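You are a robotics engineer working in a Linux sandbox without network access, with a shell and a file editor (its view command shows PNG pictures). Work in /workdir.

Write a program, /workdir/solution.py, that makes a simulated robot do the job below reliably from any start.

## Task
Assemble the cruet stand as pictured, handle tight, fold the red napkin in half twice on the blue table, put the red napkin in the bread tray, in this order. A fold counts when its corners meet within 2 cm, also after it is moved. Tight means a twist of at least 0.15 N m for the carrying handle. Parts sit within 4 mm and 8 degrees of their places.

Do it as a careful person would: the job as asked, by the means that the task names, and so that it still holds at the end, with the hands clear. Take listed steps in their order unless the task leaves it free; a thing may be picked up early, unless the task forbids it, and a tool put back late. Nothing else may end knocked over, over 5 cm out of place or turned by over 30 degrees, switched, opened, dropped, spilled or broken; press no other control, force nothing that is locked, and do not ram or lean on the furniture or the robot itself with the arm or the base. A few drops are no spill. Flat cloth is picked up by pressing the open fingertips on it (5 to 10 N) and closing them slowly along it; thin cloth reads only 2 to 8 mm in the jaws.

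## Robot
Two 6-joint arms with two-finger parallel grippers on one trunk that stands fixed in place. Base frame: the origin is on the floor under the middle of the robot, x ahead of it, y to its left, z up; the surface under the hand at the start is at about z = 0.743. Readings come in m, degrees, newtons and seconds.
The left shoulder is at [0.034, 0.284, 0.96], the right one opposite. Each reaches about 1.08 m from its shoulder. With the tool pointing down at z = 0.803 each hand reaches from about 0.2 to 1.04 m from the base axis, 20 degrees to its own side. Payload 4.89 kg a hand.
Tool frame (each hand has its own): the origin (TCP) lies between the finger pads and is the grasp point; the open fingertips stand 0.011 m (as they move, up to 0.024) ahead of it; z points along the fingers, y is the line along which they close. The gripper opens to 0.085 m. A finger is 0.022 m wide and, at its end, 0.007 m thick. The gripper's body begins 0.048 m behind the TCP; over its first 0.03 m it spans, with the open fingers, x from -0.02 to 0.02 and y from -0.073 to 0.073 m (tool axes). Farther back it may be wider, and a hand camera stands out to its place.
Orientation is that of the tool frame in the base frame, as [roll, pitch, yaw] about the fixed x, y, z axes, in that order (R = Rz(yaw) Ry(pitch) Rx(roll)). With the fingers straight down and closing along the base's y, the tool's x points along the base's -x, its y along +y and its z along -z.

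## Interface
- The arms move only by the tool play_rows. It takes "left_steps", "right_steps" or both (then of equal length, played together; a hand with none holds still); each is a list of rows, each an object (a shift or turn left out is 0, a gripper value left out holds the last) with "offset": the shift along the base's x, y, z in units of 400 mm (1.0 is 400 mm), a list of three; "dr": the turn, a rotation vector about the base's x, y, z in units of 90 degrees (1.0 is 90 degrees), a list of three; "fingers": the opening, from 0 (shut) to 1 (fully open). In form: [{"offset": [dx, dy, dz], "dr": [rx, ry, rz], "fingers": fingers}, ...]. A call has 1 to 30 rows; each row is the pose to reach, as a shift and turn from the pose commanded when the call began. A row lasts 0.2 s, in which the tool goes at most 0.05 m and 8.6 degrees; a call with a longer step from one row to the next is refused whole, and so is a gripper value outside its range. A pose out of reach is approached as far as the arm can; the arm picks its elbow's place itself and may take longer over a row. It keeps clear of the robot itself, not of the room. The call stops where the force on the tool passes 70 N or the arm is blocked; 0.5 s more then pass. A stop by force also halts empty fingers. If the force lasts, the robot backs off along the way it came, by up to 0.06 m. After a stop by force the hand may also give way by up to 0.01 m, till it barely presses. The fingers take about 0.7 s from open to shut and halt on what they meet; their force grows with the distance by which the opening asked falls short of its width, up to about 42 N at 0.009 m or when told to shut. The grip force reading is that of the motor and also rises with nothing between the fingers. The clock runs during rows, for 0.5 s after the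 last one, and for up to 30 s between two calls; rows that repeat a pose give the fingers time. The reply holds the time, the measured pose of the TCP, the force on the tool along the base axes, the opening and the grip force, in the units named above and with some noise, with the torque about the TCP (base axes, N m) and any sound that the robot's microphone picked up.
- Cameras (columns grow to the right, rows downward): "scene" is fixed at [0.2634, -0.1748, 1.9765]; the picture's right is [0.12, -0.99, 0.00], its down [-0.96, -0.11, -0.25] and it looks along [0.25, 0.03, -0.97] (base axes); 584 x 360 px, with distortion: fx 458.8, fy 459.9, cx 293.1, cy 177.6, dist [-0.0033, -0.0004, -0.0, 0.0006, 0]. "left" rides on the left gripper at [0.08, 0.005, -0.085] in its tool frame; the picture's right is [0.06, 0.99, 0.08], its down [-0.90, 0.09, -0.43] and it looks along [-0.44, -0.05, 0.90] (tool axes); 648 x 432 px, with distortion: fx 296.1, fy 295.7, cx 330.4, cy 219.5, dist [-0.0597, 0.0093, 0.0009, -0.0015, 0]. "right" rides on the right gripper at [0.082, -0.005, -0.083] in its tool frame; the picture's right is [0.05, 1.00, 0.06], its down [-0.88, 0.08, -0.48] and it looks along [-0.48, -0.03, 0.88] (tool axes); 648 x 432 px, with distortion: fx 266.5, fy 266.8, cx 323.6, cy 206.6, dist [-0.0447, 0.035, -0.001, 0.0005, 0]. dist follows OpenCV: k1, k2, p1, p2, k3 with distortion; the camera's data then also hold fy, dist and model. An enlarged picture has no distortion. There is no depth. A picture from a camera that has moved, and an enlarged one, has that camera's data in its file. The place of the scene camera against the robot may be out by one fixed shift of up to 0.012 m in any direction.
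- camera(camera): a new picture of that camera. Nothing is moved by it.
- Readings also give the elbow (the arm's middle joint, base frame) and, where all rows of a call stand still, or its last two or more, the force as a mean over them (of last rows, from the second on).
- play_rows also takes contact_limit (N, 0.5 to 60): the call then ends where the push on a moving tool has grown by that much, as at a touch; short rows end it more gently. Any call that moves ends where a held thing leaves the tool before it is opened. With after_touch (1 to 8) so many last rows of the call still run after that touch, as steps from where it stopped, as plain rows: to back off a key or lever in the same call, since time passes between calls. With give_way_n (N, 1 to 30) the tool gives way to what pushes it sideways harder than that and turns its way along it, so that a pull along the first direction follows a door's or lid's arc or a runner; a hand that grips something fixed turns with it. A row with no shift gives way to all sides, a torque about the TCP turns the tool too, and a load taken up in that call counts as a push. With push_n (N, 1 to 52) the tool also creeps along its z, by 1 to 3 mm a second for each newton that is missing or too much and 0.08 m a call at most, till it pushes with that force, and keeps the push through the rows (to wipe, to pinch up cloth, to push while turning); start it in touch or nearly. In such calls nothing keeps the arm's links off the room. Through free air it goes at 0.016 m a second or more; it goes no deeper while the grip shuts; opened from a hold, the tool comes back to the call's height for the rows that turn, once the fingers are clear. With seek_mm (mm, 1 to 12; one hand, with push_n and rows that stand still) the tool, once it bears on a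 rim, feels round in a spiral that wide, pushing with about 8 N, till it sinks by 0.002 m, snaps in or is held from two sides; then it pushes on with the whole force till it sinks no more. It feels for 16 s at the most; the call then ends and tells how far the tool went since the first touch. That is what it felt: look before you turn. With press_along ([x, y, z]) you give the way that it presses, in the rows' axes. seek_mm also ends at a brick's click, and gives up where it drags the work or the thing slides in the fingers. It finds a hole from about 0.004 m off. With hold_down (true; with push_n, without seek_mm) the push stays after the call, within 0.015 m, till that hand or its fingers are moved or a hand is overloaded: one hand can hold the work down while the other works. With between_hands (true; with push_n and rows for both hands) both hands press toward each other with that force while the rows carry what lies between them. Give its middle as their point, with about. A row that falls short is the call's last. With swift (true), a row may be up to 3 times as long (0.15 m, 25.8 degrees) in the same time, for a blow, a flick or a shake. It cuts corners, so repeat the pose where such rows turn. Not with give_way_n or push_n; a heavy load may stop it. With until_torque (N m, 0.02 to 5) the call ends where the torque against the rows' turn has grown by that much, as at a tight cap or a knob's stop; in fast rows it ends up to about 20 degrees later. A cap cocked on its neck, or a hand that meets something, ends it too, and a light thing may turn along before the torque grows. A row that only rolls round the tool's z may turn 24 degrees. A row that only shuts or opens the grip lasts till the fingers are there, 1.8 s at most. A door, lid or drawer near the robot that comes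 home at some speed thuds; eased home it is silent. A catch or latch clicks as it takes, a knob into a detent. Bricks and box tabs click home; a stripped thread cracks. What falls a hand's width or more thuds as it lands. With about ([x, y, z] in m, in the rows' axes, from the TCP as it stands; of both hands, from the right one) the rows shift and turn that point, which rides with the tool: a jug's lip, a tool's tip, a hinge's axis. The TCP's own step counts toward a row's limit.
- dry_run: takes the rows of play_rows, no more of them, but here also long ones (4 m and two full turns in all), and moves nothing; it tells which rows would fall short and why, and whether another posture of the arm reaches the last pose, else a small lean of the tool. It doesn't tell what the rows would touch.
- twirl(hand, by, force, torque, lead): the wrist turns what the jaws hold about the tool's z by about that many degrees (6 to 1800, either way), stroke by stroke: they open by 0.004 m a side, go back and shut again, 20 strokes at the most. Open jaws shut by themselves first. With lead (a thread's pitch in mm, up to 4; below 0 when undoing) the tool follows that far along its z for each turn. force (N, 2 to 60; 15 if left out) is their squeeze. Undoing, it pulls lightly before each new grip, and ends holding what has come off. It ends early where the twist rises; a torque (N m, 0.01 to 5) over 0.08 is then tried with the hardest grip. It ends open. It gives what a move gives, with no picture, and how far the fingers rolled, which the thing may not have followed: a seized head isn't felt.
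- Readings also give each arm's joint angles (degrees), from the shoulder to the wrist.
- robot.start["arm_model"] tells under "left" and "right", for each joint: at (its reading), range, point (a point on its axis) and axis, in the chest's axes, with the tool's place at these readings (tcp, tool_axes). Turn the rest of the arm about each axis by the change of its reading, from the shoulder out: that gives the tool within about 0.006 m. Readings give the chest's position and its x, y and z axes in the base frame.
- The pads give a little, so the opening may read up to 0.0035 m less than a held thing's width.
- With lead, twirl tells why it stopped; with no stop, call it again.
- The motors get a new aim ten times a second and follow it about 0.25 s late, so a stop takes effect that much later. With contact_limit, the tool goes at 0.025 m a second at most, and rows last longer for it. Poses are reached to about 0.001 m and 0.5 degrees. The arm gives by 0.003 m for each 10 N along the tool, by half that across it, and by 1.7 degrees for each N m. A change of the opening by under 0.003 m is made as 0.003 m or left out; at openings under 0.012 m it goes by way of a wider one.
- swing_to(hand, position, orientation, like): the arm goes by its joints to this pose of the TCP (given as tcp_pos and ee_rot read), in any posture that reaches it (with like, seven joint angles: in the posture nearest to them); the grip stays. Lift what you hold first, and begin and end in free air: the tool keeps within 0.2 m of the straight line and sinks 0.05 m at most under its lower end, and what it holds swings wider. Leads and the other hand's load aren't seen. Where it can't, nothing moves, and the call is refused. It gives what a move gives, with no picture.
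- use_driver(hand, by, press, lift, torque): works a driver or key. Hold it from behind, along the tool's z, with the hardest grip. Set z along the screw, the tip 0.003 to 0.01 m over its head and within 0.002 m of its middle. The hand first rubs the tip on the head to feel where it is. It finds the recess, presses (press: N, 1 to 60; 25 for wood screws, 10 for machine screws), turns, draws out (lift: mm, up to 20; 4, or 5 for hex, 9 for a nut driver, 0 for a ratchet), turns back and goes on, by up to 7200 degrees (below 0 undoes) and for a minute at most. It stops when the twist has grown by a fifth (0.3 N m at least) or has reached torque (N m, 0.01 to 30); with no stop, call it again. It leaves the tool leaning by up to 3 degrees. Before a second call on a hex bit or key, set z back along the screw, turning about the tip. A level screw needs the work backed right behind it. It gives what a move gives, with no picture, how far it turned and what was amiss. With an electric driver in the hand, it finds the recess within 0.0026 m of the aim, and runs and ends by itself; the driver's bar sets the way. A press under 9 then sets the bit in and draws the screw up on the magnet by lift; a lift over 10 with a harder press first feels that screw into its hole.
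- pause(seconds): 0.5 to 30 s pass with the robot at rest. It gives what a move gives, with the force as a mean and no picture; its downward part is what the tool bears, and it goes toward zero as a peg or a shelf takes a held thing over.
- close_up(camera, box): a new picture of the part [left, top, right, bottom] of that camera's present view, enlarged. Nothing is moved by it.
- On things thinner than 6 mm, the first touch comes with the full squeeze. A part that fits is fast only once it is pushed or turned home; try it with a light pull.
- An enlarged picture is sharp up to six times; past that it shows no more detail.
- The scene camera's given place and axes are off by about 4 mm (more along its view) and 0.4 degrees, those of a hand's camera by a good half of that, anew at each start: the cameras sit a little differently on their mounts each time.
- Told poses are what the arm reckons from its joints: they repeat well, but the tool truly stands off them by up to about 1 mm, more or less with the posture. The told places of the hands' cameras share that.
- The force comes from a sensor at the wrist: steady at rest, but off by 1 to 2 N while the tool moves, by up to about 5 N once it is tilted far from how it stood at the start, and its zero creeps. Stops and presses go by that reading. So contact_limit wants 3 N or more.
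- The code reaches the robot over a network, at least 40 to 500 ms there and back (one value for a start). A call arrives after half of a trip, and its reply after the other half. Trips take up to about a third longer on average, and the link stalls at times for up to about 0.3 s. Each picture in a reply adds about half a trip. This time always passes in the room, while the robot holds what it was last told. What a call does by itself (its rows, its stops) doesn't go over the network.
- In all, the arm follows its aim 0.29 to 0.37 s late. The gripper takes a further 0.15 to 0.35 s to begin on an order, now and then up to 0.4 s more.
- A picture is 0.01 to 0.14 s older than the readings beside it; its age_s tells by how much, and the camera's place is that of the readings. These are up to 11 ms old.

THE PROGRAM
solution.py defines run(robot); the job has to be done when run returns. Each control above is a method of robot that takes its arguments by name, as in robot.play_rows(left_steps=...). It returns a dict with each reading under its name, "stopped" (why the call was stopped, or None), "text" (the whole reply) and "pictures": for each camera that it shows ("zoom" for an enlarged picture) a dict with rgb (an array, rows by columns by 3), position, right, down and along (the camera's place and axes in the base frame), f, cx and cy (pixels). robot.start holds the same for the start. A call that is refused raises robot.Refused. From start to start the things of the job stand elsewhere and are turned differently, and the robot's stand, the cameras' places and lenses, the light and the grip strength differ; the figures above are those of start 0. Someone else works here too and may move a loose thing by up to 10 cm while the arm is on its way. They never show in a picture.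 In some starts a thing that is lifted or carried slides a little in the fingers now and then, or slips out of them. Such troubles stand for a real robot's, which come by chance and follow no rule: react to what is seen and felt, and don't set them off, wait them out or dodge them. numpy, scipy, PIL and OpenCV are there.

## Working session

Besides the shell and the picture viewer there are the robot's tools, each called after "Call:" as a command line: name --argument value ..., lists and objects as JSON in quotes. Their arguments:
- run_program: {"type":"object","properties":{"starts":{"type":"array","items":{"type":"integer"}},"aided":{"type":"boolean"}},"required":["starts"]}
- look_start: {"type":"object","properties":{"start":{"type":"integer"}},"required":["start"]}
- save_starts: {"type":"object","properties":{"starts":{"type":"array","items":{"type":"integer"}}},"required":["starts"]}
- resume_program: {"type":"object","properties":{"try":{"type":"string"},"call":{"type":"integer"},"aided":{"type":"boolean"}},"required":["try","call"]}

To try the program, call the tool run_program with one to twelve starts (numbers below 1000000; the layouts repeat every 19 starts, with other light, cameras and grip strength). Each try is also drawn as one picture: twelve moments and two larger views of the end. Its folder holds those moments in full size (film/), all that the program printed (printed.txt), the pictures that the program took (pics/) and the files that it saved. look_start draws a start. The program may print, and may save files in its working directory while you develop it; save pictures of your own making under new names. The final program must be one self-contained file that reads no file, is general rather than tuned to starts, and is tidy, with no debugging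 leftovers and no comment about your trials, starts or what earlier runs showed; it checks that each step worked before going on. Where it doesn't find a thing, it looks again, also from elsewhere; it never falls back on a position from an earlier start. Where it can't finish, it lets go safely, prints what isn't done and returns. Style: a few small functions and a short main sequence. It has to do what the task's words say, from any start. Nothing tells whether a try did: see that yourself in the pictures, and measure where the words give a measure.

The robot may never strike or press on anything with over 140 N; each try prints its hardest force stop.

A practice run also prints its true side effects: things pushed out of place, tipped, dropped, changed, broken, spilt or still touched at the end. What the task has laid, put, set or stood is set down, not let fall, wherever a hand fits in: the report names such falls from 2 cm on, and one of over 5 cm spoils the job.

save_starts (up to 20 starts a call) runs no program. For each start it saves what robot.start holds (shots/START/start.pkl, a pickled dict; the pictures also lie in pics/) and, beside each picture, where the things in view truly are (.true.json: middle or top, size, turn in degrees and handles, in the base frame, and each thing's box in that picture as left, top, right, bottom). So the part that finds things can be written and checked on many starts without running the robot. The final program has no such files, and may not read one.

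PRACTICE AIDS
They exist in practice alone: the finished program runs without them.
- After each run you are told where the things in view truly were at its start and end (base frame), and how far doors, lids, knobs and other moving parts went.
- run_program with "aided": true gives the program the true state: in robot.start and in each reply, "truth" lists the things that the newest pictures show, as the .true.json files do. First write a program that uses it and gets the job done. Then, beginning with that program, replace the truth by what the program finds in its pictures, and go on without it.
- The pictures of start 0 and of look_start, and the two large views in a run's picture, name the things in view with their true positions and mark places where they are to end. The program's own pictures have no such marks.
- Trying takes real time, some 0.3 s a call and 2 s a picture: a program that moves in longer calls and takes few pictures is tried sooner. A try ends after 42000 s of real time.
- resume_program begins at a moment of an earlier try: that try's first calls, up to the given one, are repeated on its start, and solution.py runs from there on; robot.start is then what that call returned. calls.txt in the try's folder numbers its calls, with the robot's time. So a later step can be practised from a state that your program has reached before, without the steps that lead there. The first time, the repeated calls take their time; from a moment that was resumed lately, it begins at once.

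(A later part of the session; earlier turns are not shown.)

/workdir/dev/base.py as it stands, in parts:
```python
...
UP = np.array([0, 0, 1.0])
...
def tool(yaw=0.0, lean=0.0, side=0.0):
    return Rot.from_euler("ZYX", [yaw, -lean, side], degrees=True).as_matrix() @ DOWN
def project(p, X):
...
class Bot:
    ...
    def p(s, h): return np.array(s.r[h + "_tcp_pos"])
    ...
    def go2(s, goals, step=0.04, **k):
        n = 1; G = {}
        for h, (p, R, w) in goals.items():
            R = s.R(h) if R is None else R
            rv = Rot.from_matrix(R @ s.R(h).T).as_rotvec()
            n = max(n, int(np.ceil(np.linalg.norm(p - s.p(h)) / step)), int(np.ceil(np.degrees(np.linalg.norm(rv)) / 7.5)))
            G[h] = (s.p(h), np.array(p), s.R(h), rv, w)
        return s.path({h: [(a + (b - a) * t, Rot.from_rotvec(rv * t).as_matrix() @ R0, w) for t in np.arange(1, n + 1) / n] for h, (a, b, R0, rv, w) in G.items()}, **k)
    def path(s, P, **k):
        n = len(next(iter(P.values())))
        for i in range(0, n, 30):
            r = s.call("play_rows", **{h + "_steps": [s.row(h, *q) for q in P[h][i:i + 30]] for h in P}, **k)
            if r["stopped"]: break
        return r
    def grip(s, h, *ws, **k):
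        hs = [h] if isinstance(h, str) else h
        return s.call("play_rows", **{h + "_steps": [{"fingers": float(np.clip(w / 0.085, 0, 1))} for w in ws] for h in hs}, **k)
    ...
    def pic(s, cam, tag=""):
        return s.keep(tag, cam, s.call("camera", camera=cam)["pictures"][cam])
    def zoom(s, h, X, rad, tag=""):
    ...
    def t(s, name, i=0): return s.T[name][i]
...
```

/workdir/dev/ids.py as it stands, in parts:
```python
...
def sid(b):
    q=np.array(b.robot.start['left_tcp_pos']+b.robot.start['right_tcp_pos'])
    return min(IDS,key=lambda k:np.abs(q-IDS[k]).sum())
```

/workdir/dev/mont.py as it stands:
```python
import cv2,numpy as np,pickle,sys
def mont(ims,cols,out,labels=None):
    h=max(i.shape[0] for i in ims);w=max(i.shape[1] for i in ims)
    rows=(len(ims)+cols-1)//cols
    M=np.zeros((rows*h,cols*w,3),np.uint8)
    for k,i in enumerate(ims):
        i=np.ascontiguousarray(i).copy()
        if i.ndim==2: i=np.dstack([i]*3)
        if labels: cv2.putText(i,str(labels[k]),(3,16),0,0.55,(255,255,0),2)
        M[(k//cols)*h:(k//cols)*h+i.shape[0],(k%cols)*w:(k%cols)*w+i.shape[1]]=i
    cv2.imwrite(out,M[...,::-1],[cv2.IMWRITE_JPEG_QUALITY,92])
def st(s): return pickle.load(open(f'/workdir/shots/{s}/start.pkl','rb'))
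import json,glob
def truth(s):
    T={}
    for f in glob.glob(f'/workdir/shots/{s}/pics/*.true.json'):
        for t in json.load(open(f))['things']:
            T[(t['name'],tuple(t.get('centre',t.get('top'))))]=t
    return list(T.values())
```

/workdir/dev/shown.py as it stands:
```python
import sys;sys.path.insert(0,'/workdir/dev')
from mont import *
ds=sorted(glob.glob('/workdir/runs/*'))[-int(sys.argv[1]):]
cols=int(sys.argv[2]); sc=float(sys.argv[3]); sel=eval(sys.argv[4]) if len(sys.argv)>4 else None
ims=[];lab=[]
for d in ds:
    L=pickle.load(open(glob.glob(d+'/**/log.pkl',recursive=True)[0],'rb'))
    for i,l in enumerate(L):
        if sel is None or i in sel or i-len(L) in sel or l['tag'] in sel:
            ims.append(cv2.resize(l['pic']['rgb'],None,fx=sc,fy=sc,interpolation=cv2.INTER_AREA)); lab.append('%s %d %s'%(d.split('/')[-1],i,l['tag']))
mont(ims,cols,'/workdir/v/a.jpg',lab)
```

Call:
run_program --starts '[5,24,43,62]' --aided true

```text
start 5: the program ran to its end; ended at 74 s after 25 calls; force stops 0; side effects: none; picture: runs/015_start5/film.png
truly, at the start (base frame, m): cruet stand middle [0.75, 0.205, 0.767], turned -96.0 degrees; oil cruet middle [0.78, 0.426, 0.794], turned -137.0 degrees; vinegar cruet middle [0.63, 0.343, 0.794], turned 48.0 degrees; salt pot middle [0.553, 0.254, 0.774], turned -87.0 degrees; paprika pot middle [0.619, 0.266, 0.774], turned 90.0 degrees; cork stopper middle [0.628, 0.167, 0.76], turned 133.0 degrees; cork stopper middle [0.554, 0.151, 0.76], turned 64.0 degrees; carrying handle middle [0.73, 0.335, 0.808], turned -51.0 degrees; red napkin middle [0.632, -0.091, 0.75], its own corners [[0.447, 0.056, 0.75], [0.486, -0.265, 0.75], [0.808, -0.232, 0.75], [0.768, 0.089,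 0.75]], 100% lying open; blue table top [0.746, -0.065, 0.749], turned -89.0 degrees; bread tray inside top [0.589, -0.397, 0.754], turned -87.0 degrees; bread tray middle [0.589, -0.397, 0.762], turned -87.0 degrees; red tape gun middle [0.617, 0.566, 0.778], turned 42.0 degrees
truly, at the end (base frame, m): cruet stand middle [0.75, 0.205, 0.767], turned -96.0 degrees; oil cruet middle [0.78, 0.426, 0.794], turned -137.0 degrees; vinegar cruet middle [0.63, 0.343, 0.794], turned 48.0 degrees; salt pot middle [0.553, 0.254, 0.774], turned -87.0 degrees; paprika pot middle [0.619, 0.266, 0.774], turned 90.0 degrees; cork stopper middle [0.628, 0.167, 0.76], turned 133.0 degrees; cork stopper middle [0.554, 0.151, 0.76], turned 64.0 degrees; carrying handle middle [0.73, 0.335, 0.808], turned -51.0 degrees; red napkin middle [0.583, -0.098, 0.756], its own corners [[0.495, -0.017, 0.75], [0.527, -0.198, 0.75], [0.532, -0.211, 0.75], [0.512, -0.022, 0.75]], 37% lying open; blue table top [0.746, -0.065, 0.749], turned -89.0 degrees; bread tray inside top [0.589, -0.397, 0.754], turned -87.0 degrees; bread tray middle [0.589, -0.397, 0.762], turned -87.0 degrees
lifted 17.7 AD 35 BC 5 AB 322 CD 315 AC 326 BD 310 w 0.002 0.002 15.8 7.7 
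fold1 26.8 AD 25 BC 5 AB 323 CD 321 AC 326 BD 318 w 0.0402 0.0402 0.1 0.1 
VAR 0.05 20 0.0036 0 0.022 stagger -0.0142
pinch 42.9 AD 28 BC 6 AB 272 CD 281 AC 278 BD 276 w 0.0023 0.0402 20.3 0.1 
lift 45.8 AD 22 BC 17 AB 183 CD 202 AC 198 BD 188 w 0.0023 0.0402 19.1 0.1 
VAR 0.05 20 0.0036 0.0035 0.022 stagger -0.0112
pinch 66.0 AD 15 BC 15 AB 173 CD 186 AC 188 BD 171 w 0.0406 0.0097 0.0 27.8 
lift 68.9 AD 18 BC 27 AB 191 CD 163 AC 171 BD 184 w 0.0406 0.0035 0.1 4.5

start 24: the program ran to its end; ended at 82 s after 25 calls; force stops 0; side effects: none; picture: runs/015_start24/film.png
truly, at the start (base frame, m): cruet stand middle [0.75, 0.205, 0.767], turned -96.0 degrees; oil cruet middle [0.78, 0.426, 0.794], turned -137.0 degrees; vinegar cruet middle [0.63, 0.343, 0.794], turned 48.0 degrees; salt pot middle [0.553, 0.254, 0.774], turned -87.0 degrees; paprika pot middle [0.619, 0.266, 0.774], turned 90.0 degrees; cork stopper middle [0.628, 0.167, 0.76], turned 133.0 degrees; cork stopper middle [0.554, 0.151, 0.76], turned 64.0 degrees; carrying handle middle [0.73, 0.335, 0.808], turned -51.0 degrees; red napkin middle [0.632, -0.091, 0.75], its own corners [[0.447, 0.056, 0.75], [0.486, -0.265, 0.75], [0.808, -0.232, 0.75], [0.768, 0.089, 0.75]], 100% lying open; blue table top [0.746, -0.065, 0.749], turned -89.0 degrees; bread tray inside top [0.589, -0.397, 0.754], turned -87.0 degrees; bread tray middle [0.589, -0.397, 0.762], turned -87.0 degrees; red tape gun middle [0.617, 0.566, 0.778], turned 42.0 degrees; cruet leaflet middle [0.943, 0.2, 0.881], turned -87.0 degrees
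truly, at the end (base frame, m): cruet stand middle [0.75, 0.205, 0.767], turned -96.0 degrees; oil cruet middle [0.78, 0.426, 0.794], turned -137.0 degrees; vinegar cruet middle [0.63, 0.343, 0.794], turned 48.0 degrees; salt pot middle [0.553, 0.254, 0.774], turned -87.0 degrees; paprika pot middle [0.619, 0.266, 0.774], turned 90.0 degrees; cork stopper middle [0.628, 0.167, 0.76], turned 133.0 degrees; cork stopper middle [0.554, 0.151, 0.76], turned 64.0 degrees; carrying handle middle [0.73, 0.335, 0.808], turned -51.0 degrees; red napkin middle [0.579, -0.084, 0.759], its own corners [[0.499, -0.017, 0.75], [0.501, -0.18, 0.765], [0.49, -0.201, 0.75], [0.529, -0.047, 0.75]], 40% lying open; blue table top [0.746, -0.065, 0.749], turned -89.0 degrees; bread tray inside top [0.589, -0.397, 0.754], turned -87.0 degrees; bread tray middle [0.589, -0.397, 0.762], turned -87.0 degrees
lifted 22.7 AD 21 BC 8 AB 323 CD 316 AC 329 BD 310 w 0.002 0.002 8.6 11.4 
fold1 31.0 AD 13 BC 7 AB 319 CD 317 AC 325 BD 312 w 0.0399 0.0399 0.0 0.1 
VAR 0.085 10 0.01 0 0.022 stagger -0.0076
pinch 48.5 AD 18 BC 13 AB 226 CD 239 AC 236 BD 229 w 0.0041 0.0399 6.9 0.0 
lift 52.1 AD 19 BC 13 AB 152 CD 156 AC 161 BD 148 w 0.0036 0.0399 5.4 0.0 
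VAR 0.05 10 0.0036 0 0.004 stagger -0.0191
pinch 71.4 AD 42 BC 14 AB 147 CD 128 AC 159 BD 118 w 0.0405 0.0104 0.1 28.7 
lift 75.0 AD 42 BC 88 AB 167 CD 159 AC 184 BD 142 w 0.0405 0.01 0.1 28.0

start 43: the program ran to its end; ended at 56 s after 25 calls; force stops 0; side effects: none; picture: runs/015_start43/film.png
truly, at the start (base frame, m): cruet stand middle [0.75, 0.206, 0.767], turned -96.0 degrees; oil cruet middle [0.78, 0.426, 0.794], turned -137.0 degrees; vinegar cruet middle [0.63, 0.343, 0.794], turned 48.0 degrees; salt pot middle [0.553, 0.254, 0.774], turned -87.0 degrees; paprika pot middle [0.619, 0.266, 0.774], turned 90.0 degrees; cork stopper middle [0.628, 0.167, 0.76], turned 133.0 degrees; cork stopper middle [0.554, 0.152, 0.76], turned 64.0 degrees; carrying handle middle [0.73, 0.336, 0.808], turned -51.0 degrees; red napkin middle [0.632, -0.091, 0.75], its own corners [[0.447, 0.056, 0.75], [0.486, -0.265, 0.75], [0.808, -0.232, 0.75], [0.768, 0.089, 0.75]], 100% lying open; blue table top [0.746, -0.065, 0.749], turned -89.0 degrees; bread tray inside top [0.589, -0.397, 0.754], turned -87.0 degrees; red tape gun middle [0.617, 0.566, 0.778], turned 42.0 degrees; address book middle [0.907, 0.544, 0.755], turned -130.0 degrees; cruet leaflet middle [0.943, 0.2, 0.881], turned -87.0 degrees; bread tray middle [0.589, -0.397, 0.762], turned -87.0 degrees
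truly, at the end (base frame, m): cruet stand middle [0.75, 0.206, 0.767], turned -96.0 degrees; oil cruet middle [0.78, 0.426, 0.794], turned -137.0 degrees; vinegar cruet middle [0.63, 0.343, 0.794], turned 48.0 degrees; salt pot middle [0.553, 0.254, 0.774], turned -87.0 degrees; paprika pot middle [0.619, 0.266, 0.774], turned 90.0 degrees; cork stopper middle [0.628, 0.167, 0.76], turned 133.0 degrees; cork stopper middle [0.554, 0.152, 0.76], turned 64.0 degrees; carrying handle middle [0.73, 0.336, 0.808], turned -51.0 degrees; red napkin middle [0.595, -0.076, 0.755], its own corners [[0.504, 0.024, 0.75], [0.524, -0.183, 0.751], [0.51, -0.198, 0.75], [0.521, 0.021, 0.75]], 42% lying open; blue table top [0.746, -0.065, 0.749], turned -89.0 degrees; bread tray inside top [0.589, -0.397, 0.754], turned -87.0 degrees; bread tray middle [0.589, -0.397, 0.762], turned -87.0 degrees
lifted 17.2 AD 17 BC 6 AB 323 CD 316 AC 327 BD 313 w 0.0019 0.0019 22.2 19.1 
fold1 24.2 AD 13 BC 5 AB 324 CD 320 AC 327 BD 317 w 0.04 0.04 0.1 0.0 
VAR 0.085 20 0.1 0 0.022 stagger -0.007
pinch 36.7 AD 17 BC 11 AB 209 CD 219 AC 219 BD 209 w 0.0732 0.04 7.7 0.0 
lift 38.5 AD 18 BC 10 AB 226 CD 233 AC 236 BD 224 w 0.0111 0.04 27.2 0.2 stopped in row 6 (left hand): the held thing left the tool; the commanded pose is now the 
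VAR 0.05 10 0.1 0 0.004 stagger -0.0104
pinch 48.9 AD 17 BC 12 AB 202 CD 207 AC 210 BD 198 w 0.0405 0.0011 0.1 37.4 stopped in row 8 (right hand): the held thing left the tool; the commanded pose is now the
lift 51.5 AD 18 BC 83 AB 174 CD 219 AC 222 BD 170 w 0.0405 0.0011 0.1 39.8

start 62: the program ran to its end; ended at 71 s after 25 calls; force stops 1, the hardest at 70 N; side effects: none; picture: runs/015_start62/film.png
truly, at the start (base frame, m): cruet stand middle [0.75, 0.206, 0.767], turned -96.0 degrees; oil cruet middle [0.78, 0.426, 0.794], turned -137.0 degrees; vinegar cruet middle [0.63, 0.343, 0.794], turned 48.0 degrees; salt pot middle [0.553, 0.254, 0.774], turned -87.0 degrees; paprika pot middle [0.619, 0.266, 0.774], turned 90.0 degrees; cork stopper middle [0.628, 0.167, 0.76], turned 133.0 degrees; cork stopper middle [0.554, 0.152, 0.76], turned 64.0 degrees; carrying handle middle [0.73, 0.336, 0.808], turned -51.0 degrees; red napkin middle [0.632, -0.091, 0.75], its own corners [[0.447, 0.056, 0.75], [0.486, -0.265, 0.75], [0.808, -0.232, 0.75], [0.768, 0.089, 0.75]], 100% lying open; blue table top [0.746, -0.065, 0.749], turned -89.0 degrees; bread tray inside top [0.589, -0.397, 0.754], turned -87.0 degrees; bread tray middle [0.589, -0.397, 0.762], turned -87.0 degrees; red tape gun middle [0.617, 0.566, 0.778], turned 42.0 degrees
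truly, at the end (base frame, m): cruet stand middle [0.75, 0.206, 0.767], turned -96.0 degrees; oil cruet middle [0.78, 0.426, 0.794], turned -137.0 degrees; vinegar cruet middle [0.63, 0.343, 0.794], turned 48.0 degrees; salt pot middle [0.553, 0.254, 0.774], turned -87.0 degrees; paprika pot middle [0.619, 0.266, 0.774], turned 90.0 degrees; cork stopper middle [0.628, 0.167, 0.76], turned 133.0 degrees; cork stopper middle [0.554, 0.152, 0.76], turned 64.0 degrees; carrying handle middle [0.73, 0.336, 0.808], turned -51.0 degrees; red napkin middle [0.598, -0.105, 0.76], its own corners [[0.492, 0.013, 0.75], [0.535, -0.164, 0.75], [0.539, -0.124, 0.75], [0.517, 0.016, 0.751]], 39% lying open; blue table top [0.746, -0.065, 0.749], turned -89.0 degrees; bread tray inside top [0.589, -0.397, 0.754], turned -87.0 degrees; bread tray middle [0.589, -0.397, 0.762], turned -87.0 degrees; cruet leaflet middle [0.943, 0.2, 0.881], turned -87.0 degrees
lifted 17.4 AD 59 BC 23 AB 322 CD 320 AC 340 BD 304 w 0.002 0.002 6.6 22.9 
fold1 24.6 AD 26 BC 4 AB 323 CD 322 AC 325 BD 321 w 0.0405 0.0401 0.0 0.0 
VAR 0.05 45 0.008 0 0.022 stagger -0.0149
pinch 47.9 AD 25 BC 5 AB 260 CD 268 AC 263 BD 265 w 0.0748 0.0401 3.8 0.1 stopped in row 11 (left hand): the force on the tool passed its limit at 70 N (the reading
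lift 49.7 AD 24 BC 5 AB 276 CD 281 AC 278 BD 279 w 0.0163 0.0401 0.0 0.1 stopped in row 5 (left hand): the held thing left the tool; the commanded pose is now the 
VAR 0.065 5 0.008 0 0.035 stagger -0.015
pinch 64.2 AD 24 BC 1 AB 252 CD 254 AC 253 BD 253 w 0.0405 0.0129 0.0 40.4 
lift 66.9 AD 25 BC 13 AB 167 CD 153 AC 154 BD 167 w 0.0405 0.0129 0.0 40.3
```

```bash
cd /workdir; python3 dev/shown.py 4 4 0.6 "[1,2,4,5]"
```

```text
(no output)
```

View /workdir/v/a.jpg

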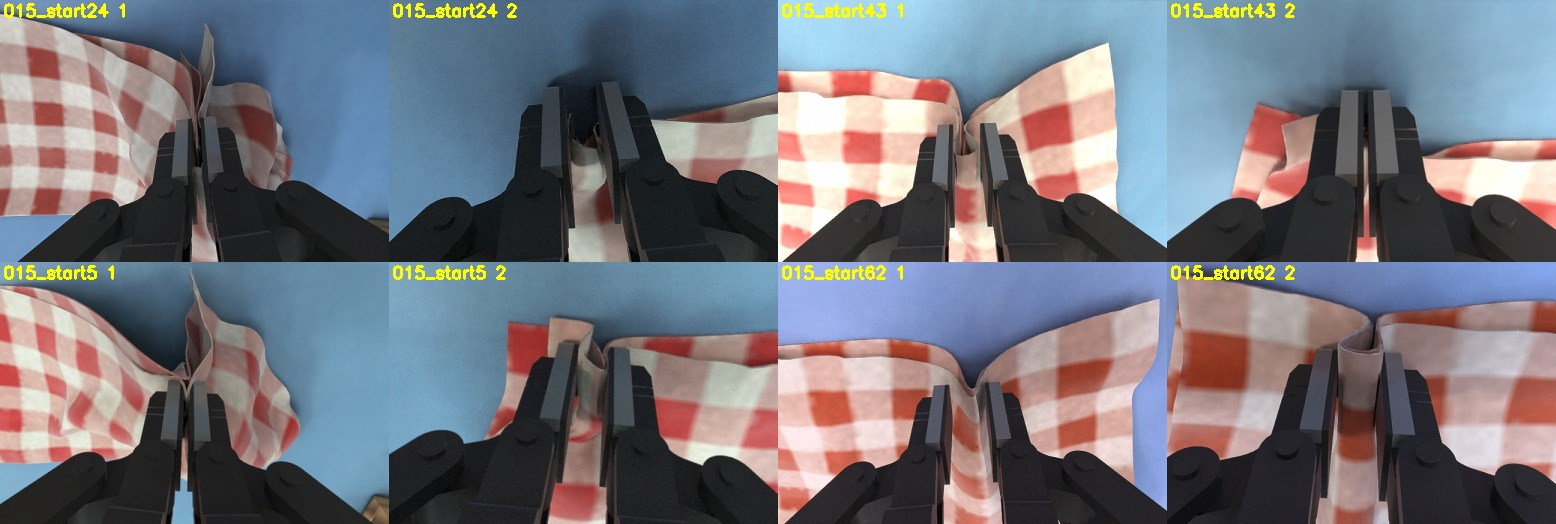

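```bash
cd /workdir; cat >> dev/base.py <<'E'
def ortho(p, c, half, z, res=0.001):
    xs = c[0] + np.arange(-half, half, res); ys = c[1] + np.arange(-half, half, res)
    X = np.stack([*np.meshgrid(xs, ys, indexing="ij"), np.full((len(xs), len(ys)), z)], -1)
    uv = project(p, X).astype(np.float32)
    return cv2.remap(p["rgb"], uv[..., 0], uv[..., 1], cv2.INTER_LINEAR), X
E
python3 - <<'E'
import sys;sys.path.insert(0,'/workdir/dev')
from mont import *
from base import *
ims=[]
for s in (0,3,15,16,18,7):
    T={t['name']:t for t in truth(s)}; n=T['red napkin']; c=n['centre']
    im,X=ortho(st(s)['pictures']['right' if s==0 else 'scene'],c,0.22,c[2],0.0008)
    P=((np.array(n['own_corners'])-X[0,0])[:,:2]/0.0008)[:,::-1]
    cv2.polylines(im,[P.round().astype(np.int32)],True,(0,255,0),1)
    for i in (0,1): cv2.line(im,((P[i]+P[i+1])/2).round().astype(int),((P[i+2]+P[(i+3)%4])/2).round().astype(int),(0,0,0),1)
    ims.append(im[::-1,::-1])
mont(ims,3,'/workdir/v/a.jpg')
E
```

```text
(no output)
```

View /workdir/v/a.jpg

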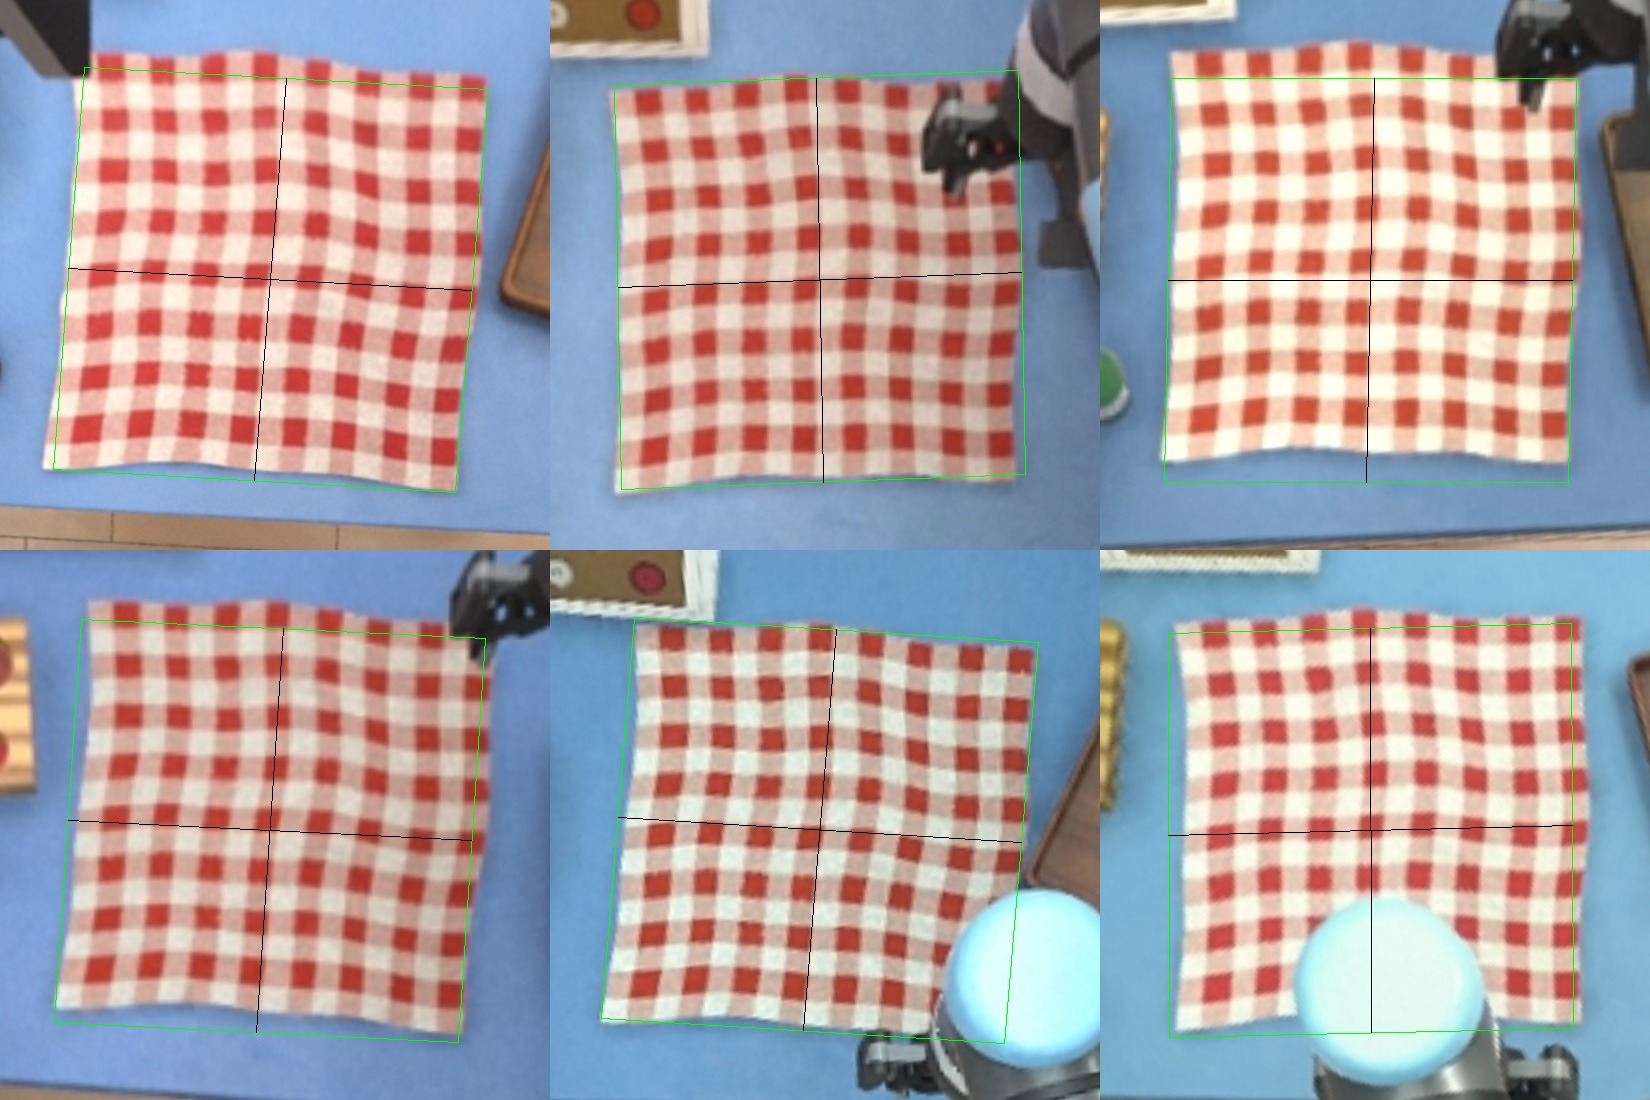

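```bash
cd /workdir; cat > dev/cloth.py <<'E'
def corners(b): return np.array(b.t("red napkin")["own_corners"])
def gaps(b):
    C=corners(b)*1000; f=lambda i,j:"(%d,%d,%d)"%tuple(C[j]-C[i])
    return "AB"+f(0,1)+" DC"+f(3,2)+" AD"+f(0,3)+" BC"+f(1,2)
def cs(b,tag): print(tag,b.r["t"],gaps(b),"w",b.w("left"),b.w("right"),b.r["left_finger_force"],b.r["right_finger_force"],(b.r["stopped"] or "")[:130])
def unit(v): v=np.array([v[0],v[1],0.]); return v/np.linalg.norm(v)
def head(v): return np.degrees(np.arctan2(v[1],v[0]))
def reach(w): return np.interp(w,[0,0.02,0.04,0.06,0.075,0.085],[0.024,0.0238,0.0222,0.0187,0.0148,0.011])
def pinch(b,P,R,w,z0,push=8,dw=0.008):
    b.go2({h:(np.r_[P[h][:2],z0+0.010]-reach(w)*R[h][:,2],R[h],w) for h in P})
    b.grip(list(P),w,w,w,w,w,w,w,*np.arange(w-dw,0.012,-dw),0,0,push_n=push)
def tip(p,R): return (p-0.024*R[:,2],R,None)
def lay(b,P,R,d,start,end,tag,low=0.012):
    b.go2({h:tip(P[h]+[0,0,0.17]+start*d,R[h]) for h in P},step=0.02); cs(b,tag+" lifted")
    b.path({h:[tip(P[h]+(start+(end-start)*t)*d+[0,0,0.17-(0.17-low)*t],R[h]) for t in np.linspace(0,1,15)[1:]] for h in P})
    b.grip(list(P),0.045)
    b.go2({h:(b.p(h)+[0,0,0.10]+0.02*d,R[h],None) for h in P},step=0.03); cs(b,tag+" done")
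def fold1(b,sg=1,inset=0.02,w=0.04):
    z0=b.t("blue table")["top"][2]; C=corners(b); C[:,2]=z0
    A,B,Cc,D=C
    u=unit(Cc+D-A-B); v=np.cross(UP,u)
    P={"left":(A+B)/2+(0.01+inset)*u,"right":(D+Cc)/2+(0.01-inset)*u}
    ln=max(0,np.degrees(np.arcsin((np.linalg.norm(P["right"][:2]+0.1*v[:2]-[0.06,-0.42])-0.89)/0.265).clip(0)) if np.linalg.norm(P["right"][:2]-[0.06,-0.42])>0.7 else 0); print("lean",ln)
    R={"left":tool(head(u),ln),"right":tool(head(u),ln)}
    b.go2({h:(P[h]+[0,0,0.22]+(0.12 if h=="left" else -0.12)*v-0.03*R[h][:,2],R[h],w) for h in P}); b.pic("right")
    b.go2({h:(P[h]+[0,0,0.06]-0.03*R[h][:,2],R[h],w) for h in P})
    if b.r["stopped"]: cs(b,"over")
    pinch(b,P,R,w,z0,7,0.01); cs(b,"f1 pinched")
    lay(b,P,R,sg*v,-0.1,0.085,"f1")
    return z0
def fold2(b,sg1,sg=-1,w=0.065,push=8,dw=0.008,ins=0.025,ln=18):
    z0=b.t("blue table")["top"][2]; C=corners(b); C[:,2]=z0
    A,B,Cc,D=C
    u=unit(Cc+D-A-B); v=np.cross(UP,u)
    op=C.mean(0)+sg1*ins*v+0.002*u; cr=C.mean(0)+sg1*0.135*v+0.009*u
    P={"left":cr,"right":op} if sg1>0 else {"left":op,"right":cr}
    y=head(P["left"]-P["right"])
    R={"left":tool(y-180,ln),"right":tool(y,ln)}
    b.go2({h:(P[h]+[0,0,0.2]+(0.1 if h=="left" else -0.1)*v,R[h],w) for h in P})
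    if b.r["stopped"]: cs(b,"turned")
    b.zoom("scene",b.t("red napkin")["centre"],0.12)
    b.go2({h:(P[h]+[0,0,0.03]-0.03*R[h][:,2],R[h],w) for h in P})
    if b.r["stopped"]: cs(b,"over")
    pinch(b,P,R,w,z0,push,dw); cs(b,"f2 pinched")
    lay(b,P,R,sg*u,-0.1,0.085,"f2",0.015)
    b.go2({"left":(np.array([0.5,0.35,z0+0.3]),tool(0),None),"right":(np.array(b.t("red napkin")["centre"])+[0.03,0,0.2],tool(0,-10),0.085)})
    b.zoom("scene",b.t("red napkin")["centre"],0.1); b.zoom("right",b.t("red napkin")["centre"],0.12)
E
cat > dev/e4.py <<'E'
V={2:(1,0.065,8),5:(1,0.065,12),9:(-1,0.065,8),7:(-1,0.075,8)}
def main(b):
    sg,w,push=V[sid(b)]
    fold1(b,sg); fold2(b,sg,-1,w,push)
E
cat dev/base.py dev/ids.py dev/cloth.py dev/e4.py > solution.py
```

```text
(no output)
```

Call:
run_program --starts '[2,5,9,7]' --aided true

```text
start 2: the program ran to its end; ended at 58 s after 21 calls; force stops 0; side effects: none; picture: runs/016_start2/film.png
truly, at the start (base frame, m): cruet stand middle [0.687, 0.37, 0.769], turned -83.0 degrees; oil cruet middle [0.705, 0.52, 0.798], turned 128.0 degrees; vinegar cruet middle [0.489, 0.51, 0.798], turned 34.0 degrees; salt pot middle [0.565, 0.426, 0.776], turned -132.0 degrees; paprika pot middle [0.548, 0.283, 0.776], turned 109.0 degrees; cork stopper middle [0.488, 0.265, 0.761], turned 48.0 degrees; cork stopper middle [0.562, 0.523, 0.761], turned 104.0 degrees; carrying handle middle [0.631, 0.531, 0.814], turned -127.0 degrees; red napkin middle [0.599, 0.043, 0.75], its own corners [[0.414, 0.189, 0.75], [0.454, -0.131, 0.75], [0.775, -0.097, 0.75], [0.735, 0.223, 0.75]], 100% lying open; blue table top [0.686, 0.08, 0.749], turned -87.0 degrees; bread tray inside top [0.628, -0.26, 0.754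], turned -73.0 degrees; bread tray middle [0.628, -0.26, 0.762], turned -73.0 degrees
truly, at the end (base frame, m): cruet stand middle [0.687, 0.37, 0.769], turned -83.0 degrees; oil cruet middle [0.705, 0.52, 0.798], turned 128.0 degrees; vinegar cruet middle [0.489, 0.51, 0.798], turned 34.0 degrees; salt pot middle [0.565, 0.426, 0.776], turned -132.0 degrees; paprika pot middle [0.548, 0.283, 0.776], turned 109.0 degrees; cork stopper middle [0.488, 0.265, 0.761], turned 48.0 degrees; cork stopper middle [0.562, 0.523, 0.761], turned 104.0 degrees; carrying handle middle [0.631, 0.531, 0.814], turned -127.0 degrees; red napkin middle [0.563, 0.067, 0.754], its own corners [[0.664, 0.007, 0.75], [0.645, 0.006, 0.75], [0.641, -0.013, 0.75], [0.643, 0.012, 0.752]], 27% lying open; blue table top [0.686, 0.08, 0.749], turned -87.0 degrees; bread tray inside top [0.628, -0.26, 0.754], turned -73.0 degrees; bread tray middle [0.628, -0.26, 0.762], turned -73.0 degrees; cruet leaflet middle [0.873, 0.37, 0.881], turned -87.0 degrees
lean 0.10875945892032962
f1 pinched 14.9 AB(37,-281,0) DC(37,-283,0) AD(322,35,0) BC(322,33,0) w 0.0025 0.002 4.5 14.9 
f1 lifted 17.7 AB(6,0,3) DC(6,-1,-1) AD(321,39,0) BC(321,38,-4) w 0.0025 0.002 4.5 14.8 
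f1 done 25.2 AB(6,-1,1) DC(7,-5,1) AD(321,35,0) BC(322,31,0) w 0.0452 0.0447 0.3 0.1 
f2 pinched 42.4 AB(12,0,1) DC(-1,-14,0) AD(272,37,0) BC(259,23,-1) w 0.0035 0.0032 8.5 9.7 
f2 lifted 45.2 AB(-3,-2,13) DC(2,-23,10) AD(15,5,27) BC(20,-16,24) w 0.0035 0.0032 8.5 9.2 
f2 done 53.6 AB(-19,-1,0) DC(-2,-25,-2) AD(-21,5,2) BC(-4,-19,0) w 0.0447 0.0452 0.1 0.0

start 5: the program ran to its end; ended at 60 s after 21 calls; force stops 0; side effects: none; picture: runs/016_start5/film.png
truly, at the start (base frame, m): cruet stand middle [0.75, 0.205, 0.767], turned -96.0 degrees; oil cruet middle [0.78, 0.426, 0.794], turned -137.0 degrees; vinegar cruet middle [0.63, 0.343, 0.794], turned 48.0 degrees; salt pot middle [0.553, 0.254, 0.774], turned -87.0 degrees; paprika pot middle [0.619, 0.266, 0.774], turned 90.0 degrees; cork stopper middle [0.628, 0.167, 0.76], turned 133.0 degrees; cork stopper middle [0.554, 0.151, 0.76], turned 64.0 degrees; carrying handle middle [0.73, 0.335, 0.808], turned -51.0 degrees; red napkin middle [0.632, -0.091, 0.75], its own corners [[0.447, 0.056, 0.75], [0.486, -0.265, 0.75], [0.808, -0.232, 0.75], [0.768, 0.089, 0.75]], 100% lying open; blue table top [0.746, -0.065, 0.749], turned -89.0 degrees; bread tray inside top [0.589, -0.397, 0.754], turned -87.0 degrees; bread tray middle [0.589, -0.397, 0.762], turned -87.0 degrees; red tape gun middle [0.617, 0.566, 0.778], turned 42.0 degrees
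truly, at the end (base frame, m): cruet stand middle [0.75, 0.205, 0.767], turned -96.0 degrees; oil cruet middle [0.78, 0.426, 0.794], turned -137.0 degrees; vinegar cruet middle [0.63, 0.343, 0.794], turned 48.0 degrees; salt pot middle [0.553, 0.254, 0.774], turned -87.0 degrees; paprika pot middle [0.619, 0.266, 0.774], turned 90.0 degrees; cork stopper middle [0.628, 0.167, 0.76], turned 133.0 degrees; cork stopper middle [0.554, 0.151, 0.76], turned 64.0 degrees; carrying handle middle [0.73, 0.335, 0.808], turned -51.0 degrees; red napkin middle [0.588, -0.068, 0.755], its own corners [[0.672, -0.135, 0.75], [0.647, -0.138, 0.75], [0.672, -0.144, 0.75], [0.667, -0.126, 0.751]], 24% lying open; blue table top [0.746, -0.065, 0.749], turned -89.0 degrees; bread tray inside top [0.589, -0.397, 0.754], turned -87.0 degrees; red tape gun middle [0.617, 0.566, 0.778], turned 42.0 degrees; bread tray middle [0.589, -0.397, 0.762], turned -87.0 degrees; cruet leaflet middle [0.943, 0.2, 0.881], turned -87.0 degrees
lean 0
f1 pinched 14.9 AB(36,-283,0) DC(35,-283,0) AD(322,32,0) BC(321,32,0) w 0.0023 0.0023 4.3 4.9 
f1 lifted 17.8 AB(6,-9,2) DC(5,0,-1) AD(322,28,2) BC(321,37,-1) w 0.0023 0.0023 4.6 5.9 
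f1 done 25.4 AB(7,-1,1) DC(6,-4,1) AD(322,33,0) BC(321,30,0) w 0.0452 0.0449 0.1 0.0 
f2 pinched 44.4 AB(13,1,1) DC(-13,-19,0) AD(262,33,0) BC(236,13,-1) w 0.0059 0.0031 28.7 11.3 
f2 lifted 47.2 AB(-2,-3,26) DC(3,-17,4) AD(21,11,15) BC(26,-3,-7) w 0.0031 0.0031 17.3 11.3 
f2 done 55.7 AB(-25,-3,0) DC(5,-18,-1) AD(-5,9,1) BC(25,-6,0) w 0.0456 0.0449 0.1 0.0

start 9: the program ran to its end; ended at 54 s after 21 calls; force stops 0; side effects: none; picture: runs/016_start9/film.png
truly, at the start (base frame, m): cruet stand middle [0.83, 0.075, 0.75], turned -95.0 degrees; oil cruet middle [0.664, 0.243, 0.777], turned -141.0 degrees; vinegar cruet middle [0.879, 0.33, 0.777], turned 54.0 degrees; salt pot middle [0.653, 0.345, 0.757], turned 57.0 degrees; paprika pot middle [0.633, 0.146, 0.757], turned 168.0 degrees; cork stopper middle [0.581, 0.061, 0.743], turned 173.0 degrees; cork stopper middle [0.627, 0.057, 0.743], turned -141.0 degrees; carrying handle middle [0.785, 0.281, 0.791], turned -88.0 degrees; red napkin middle [0.743, -0.179, 0.732], its own corners [[0.583, -0.005, 0.733], [0.571, -0.328, 0.733], [0.894, -0.346, 0.733], [0.906, -0.023, 0.733]], 100% lying open; blue table top [0.825, -0.15, 0.732], turned -93.0 degrees; bread tray inside top [0.755, -0.467, 0.737], turned -94.0 degrees; red tape gun middle [0.779, 0.474, 0.761], turned -4.0 degrees; bread tray middle [0.755, -0.467, 0.745], turned -94.0 degrees
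truly, at the end (base frame, m): cruet stand middle [0.83, 0.075, 0.75], turned -95.0 degrees; oil cruet middle [0.664, 0.243, 0.777], turned -141.0 degrees; vinegar cruet middle [0.879, 0.33, 0.777], turned 54.0 degrees; salt pot middle [0.653, 0.345, 0.757], turned 57.0 degrees; paprika pot middle [0.633, 0.146, 0.757], turned 168.0 degrees; cork stopper middle [0.581, 0.061, 0.743], turned 173.0 degrees; cork stopper middle [0.627, 0.057, 0.743], turned -141.0 degrees; carrying handle middle [0.785, 0.281, 0.791], turned -88.0 degrees; red napkin middle [0.707, -0.2, 0.735], its own corners [[0.776, -0.116, 0.733], [0.794, -0.136, 0.733], [0.796, -0.141, 0.734], [0.781, -0.127, 0.733]], 26% lying open; blue table top [0.825, -0.15, 0.732], turned -93.0 degrees; bread tray inside top [0.755, -0.467, 0.737], turned -94.0 degrees; bread tray middle [0.755, -0.467, 0.745], turned -94.0 degrees; cruet leaflet middle [1.022, 0.003, 0.855], turned -94.0 degrees; red tape gun middle [0.779, 0.474, 0.761], turned -4.0 degrees
lean 2.285564526607314
f1 pinched 15.0 AB(-8,-282,0) DC(-8,-286,0) AD(323,-15,0) BC(323,-19,0) w 0.002 0.0024 13.7 10.0 
f1 lifted 18.0 AB(5,-2,2) DC(5,-4,-1) AD(322,-25,0) BC(322,-27,-3) w 0.002 0.002 13.7 10.2 
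f1 done 25.8 AB(5,-9,0) DC(5,-3,0) AD(323,-21,0) BC(323,-15,0) w 0.0448 0.0452 0.0 0.1 
f2 pinched 38.1 AB(6,-7,0) DC(11,-7,0) AD(263,-20,0) BC(268,-20,0) w 0.008 0.0036 27.0 39.7 
f2 lifted 40.9 AB(10,-25,-6) DC(3,-10,-17) AD(23,-14,19) BC(16,1,8) w 0.008 0.0036 26.8 39.4 
f2 done 50.0 AB(18,-20,0) DC(15,-14,1) AD(5,-11,0) BC(2,-5,1) w 0.0448 0.0452 0.1 0.1

start 7: the program ran to its end; ended at 60 s after 21 calls; force stops 0; side effects: none; picture: runs/016_start7/film.png
truly, at the start (base frame, m): cruet stand middle [0.879, 0.213, 0.77], turned -95.0 degrees; oil cruet middle [0.639, 0.426, 0.802], turned 56.0 degrees; vinegar cruet middle [0.648, 0.195, 0.802], turned -62.0 degrees; salt pot middle [0.686, 0.3, 0.779], turned 144.0 degrees; paprika pot middle [0.71, 0.382, 0.779], turned 122.0 degrees; cork stopper middle [0.809, 0.386, 0.762], turned -115.0 degrees; cork stopper middle [0.77, 0.244, 0.762], turned 107.0 degrees; carrying handle middle [0.859, 0.344, 0.819], turned -97.0 degrees; red napkin middle [0.798, -0.083, 0.75], its own corners [[0.628, 0.081, 0.75], [0.635, -0.242, 0.75], [0.959, -0.241, 0.75], [0.951, 0.082, 0.75]], 100% lying open; blue table top [0.879, -0.045, 0.75], turned -91.0 degrees; bread tray inside top [0.845, -0.403, 0.755], turned -75.0 degrees
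truly, at the end (base frame, m): cruet stand middle [0.879, 0.213, 0.77], turned -95.0 degrees; oil cruet middle [0.639, 0.426, 0.802], turned 56.0 degrees; vinegar cruet middle [0.648, 0.195, 0.802], turned -62.0 degrees; salt pot middle [0.686, 0.3, 0.779], turned 144.0 degrees; paprika pot middle [0.71, 0.382, 0.779], turned 122.0 degrees; cork stopper middle [0.809, 0.386, 0.762], turned -115.0 degrees; cork stopper middle [0.77, 0.244, 0.762], turned 107.0 degrees; carrying handle middle [0.859, 0.344, 0.819], turned -97.0 degrees; red napkin middle [0.755, -0.1, 0.755], its own corners [[0.819, -0.007, 0.752], [0.825, -0.021, 0.752], [0.844, -0.037, 0.751], [0.833, -0.025, 0.752]], 29% lying open; blue table top [0.879, -0.045, 0.75], turned -91.0 degrees; bread tray inside top [0.845, -0.403, 0.755], turned -75.0 degrees; bread tray middle [0.845, -0.403, 0.762], turned -75.0 degrees; cruet leaflet middle [1.093, 0.182, 0.885], turned -91.0 degrees
lean 21.768362918561817
f1 pinched 15.6 AB(10,-282,1) DC(10,-287,0) AD(323,6,0) BC(323,1,-1) w 0.0036 0.002 9.5 13.1 
f1 lifted 18.4 AB(7,0,3) DC(7,-10,0) AD(323,4,0) BC(323,-6,-3) w 0.0023 0.002 4.1 13.0 
f1 done 25.8 AB(5,-9,0) DC(5,-3,0) AD(322,0,1) BC(322,6,1) w 0.0449 0.0449 0.1 0.0 
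f2 pinched 44.3 AB(4,-10,0) DC(13,-9,1) AD(253,-6,1) BC(262,-5,2) w 0.004 0.0029 10.3 21.5 
f2 lifted 47.4 AB(-1,-14,-2) DC(-10,-17,-15) AD(20,-25,5) BC(11,-28,-8) w 0.0032 0.0029 7.6 20.9 
f2 done 55.6 AB(6,-14,0) DC(11,-12,-1) AD(14,-18,0) BC(19,-16,-1) w 0.0449 0.0452 0.0 0.0
```

```bash
cd /workdir; python3 dev/shown.py 4 6 0.5 "[1,2,3]"
```

```text
(no output)
```

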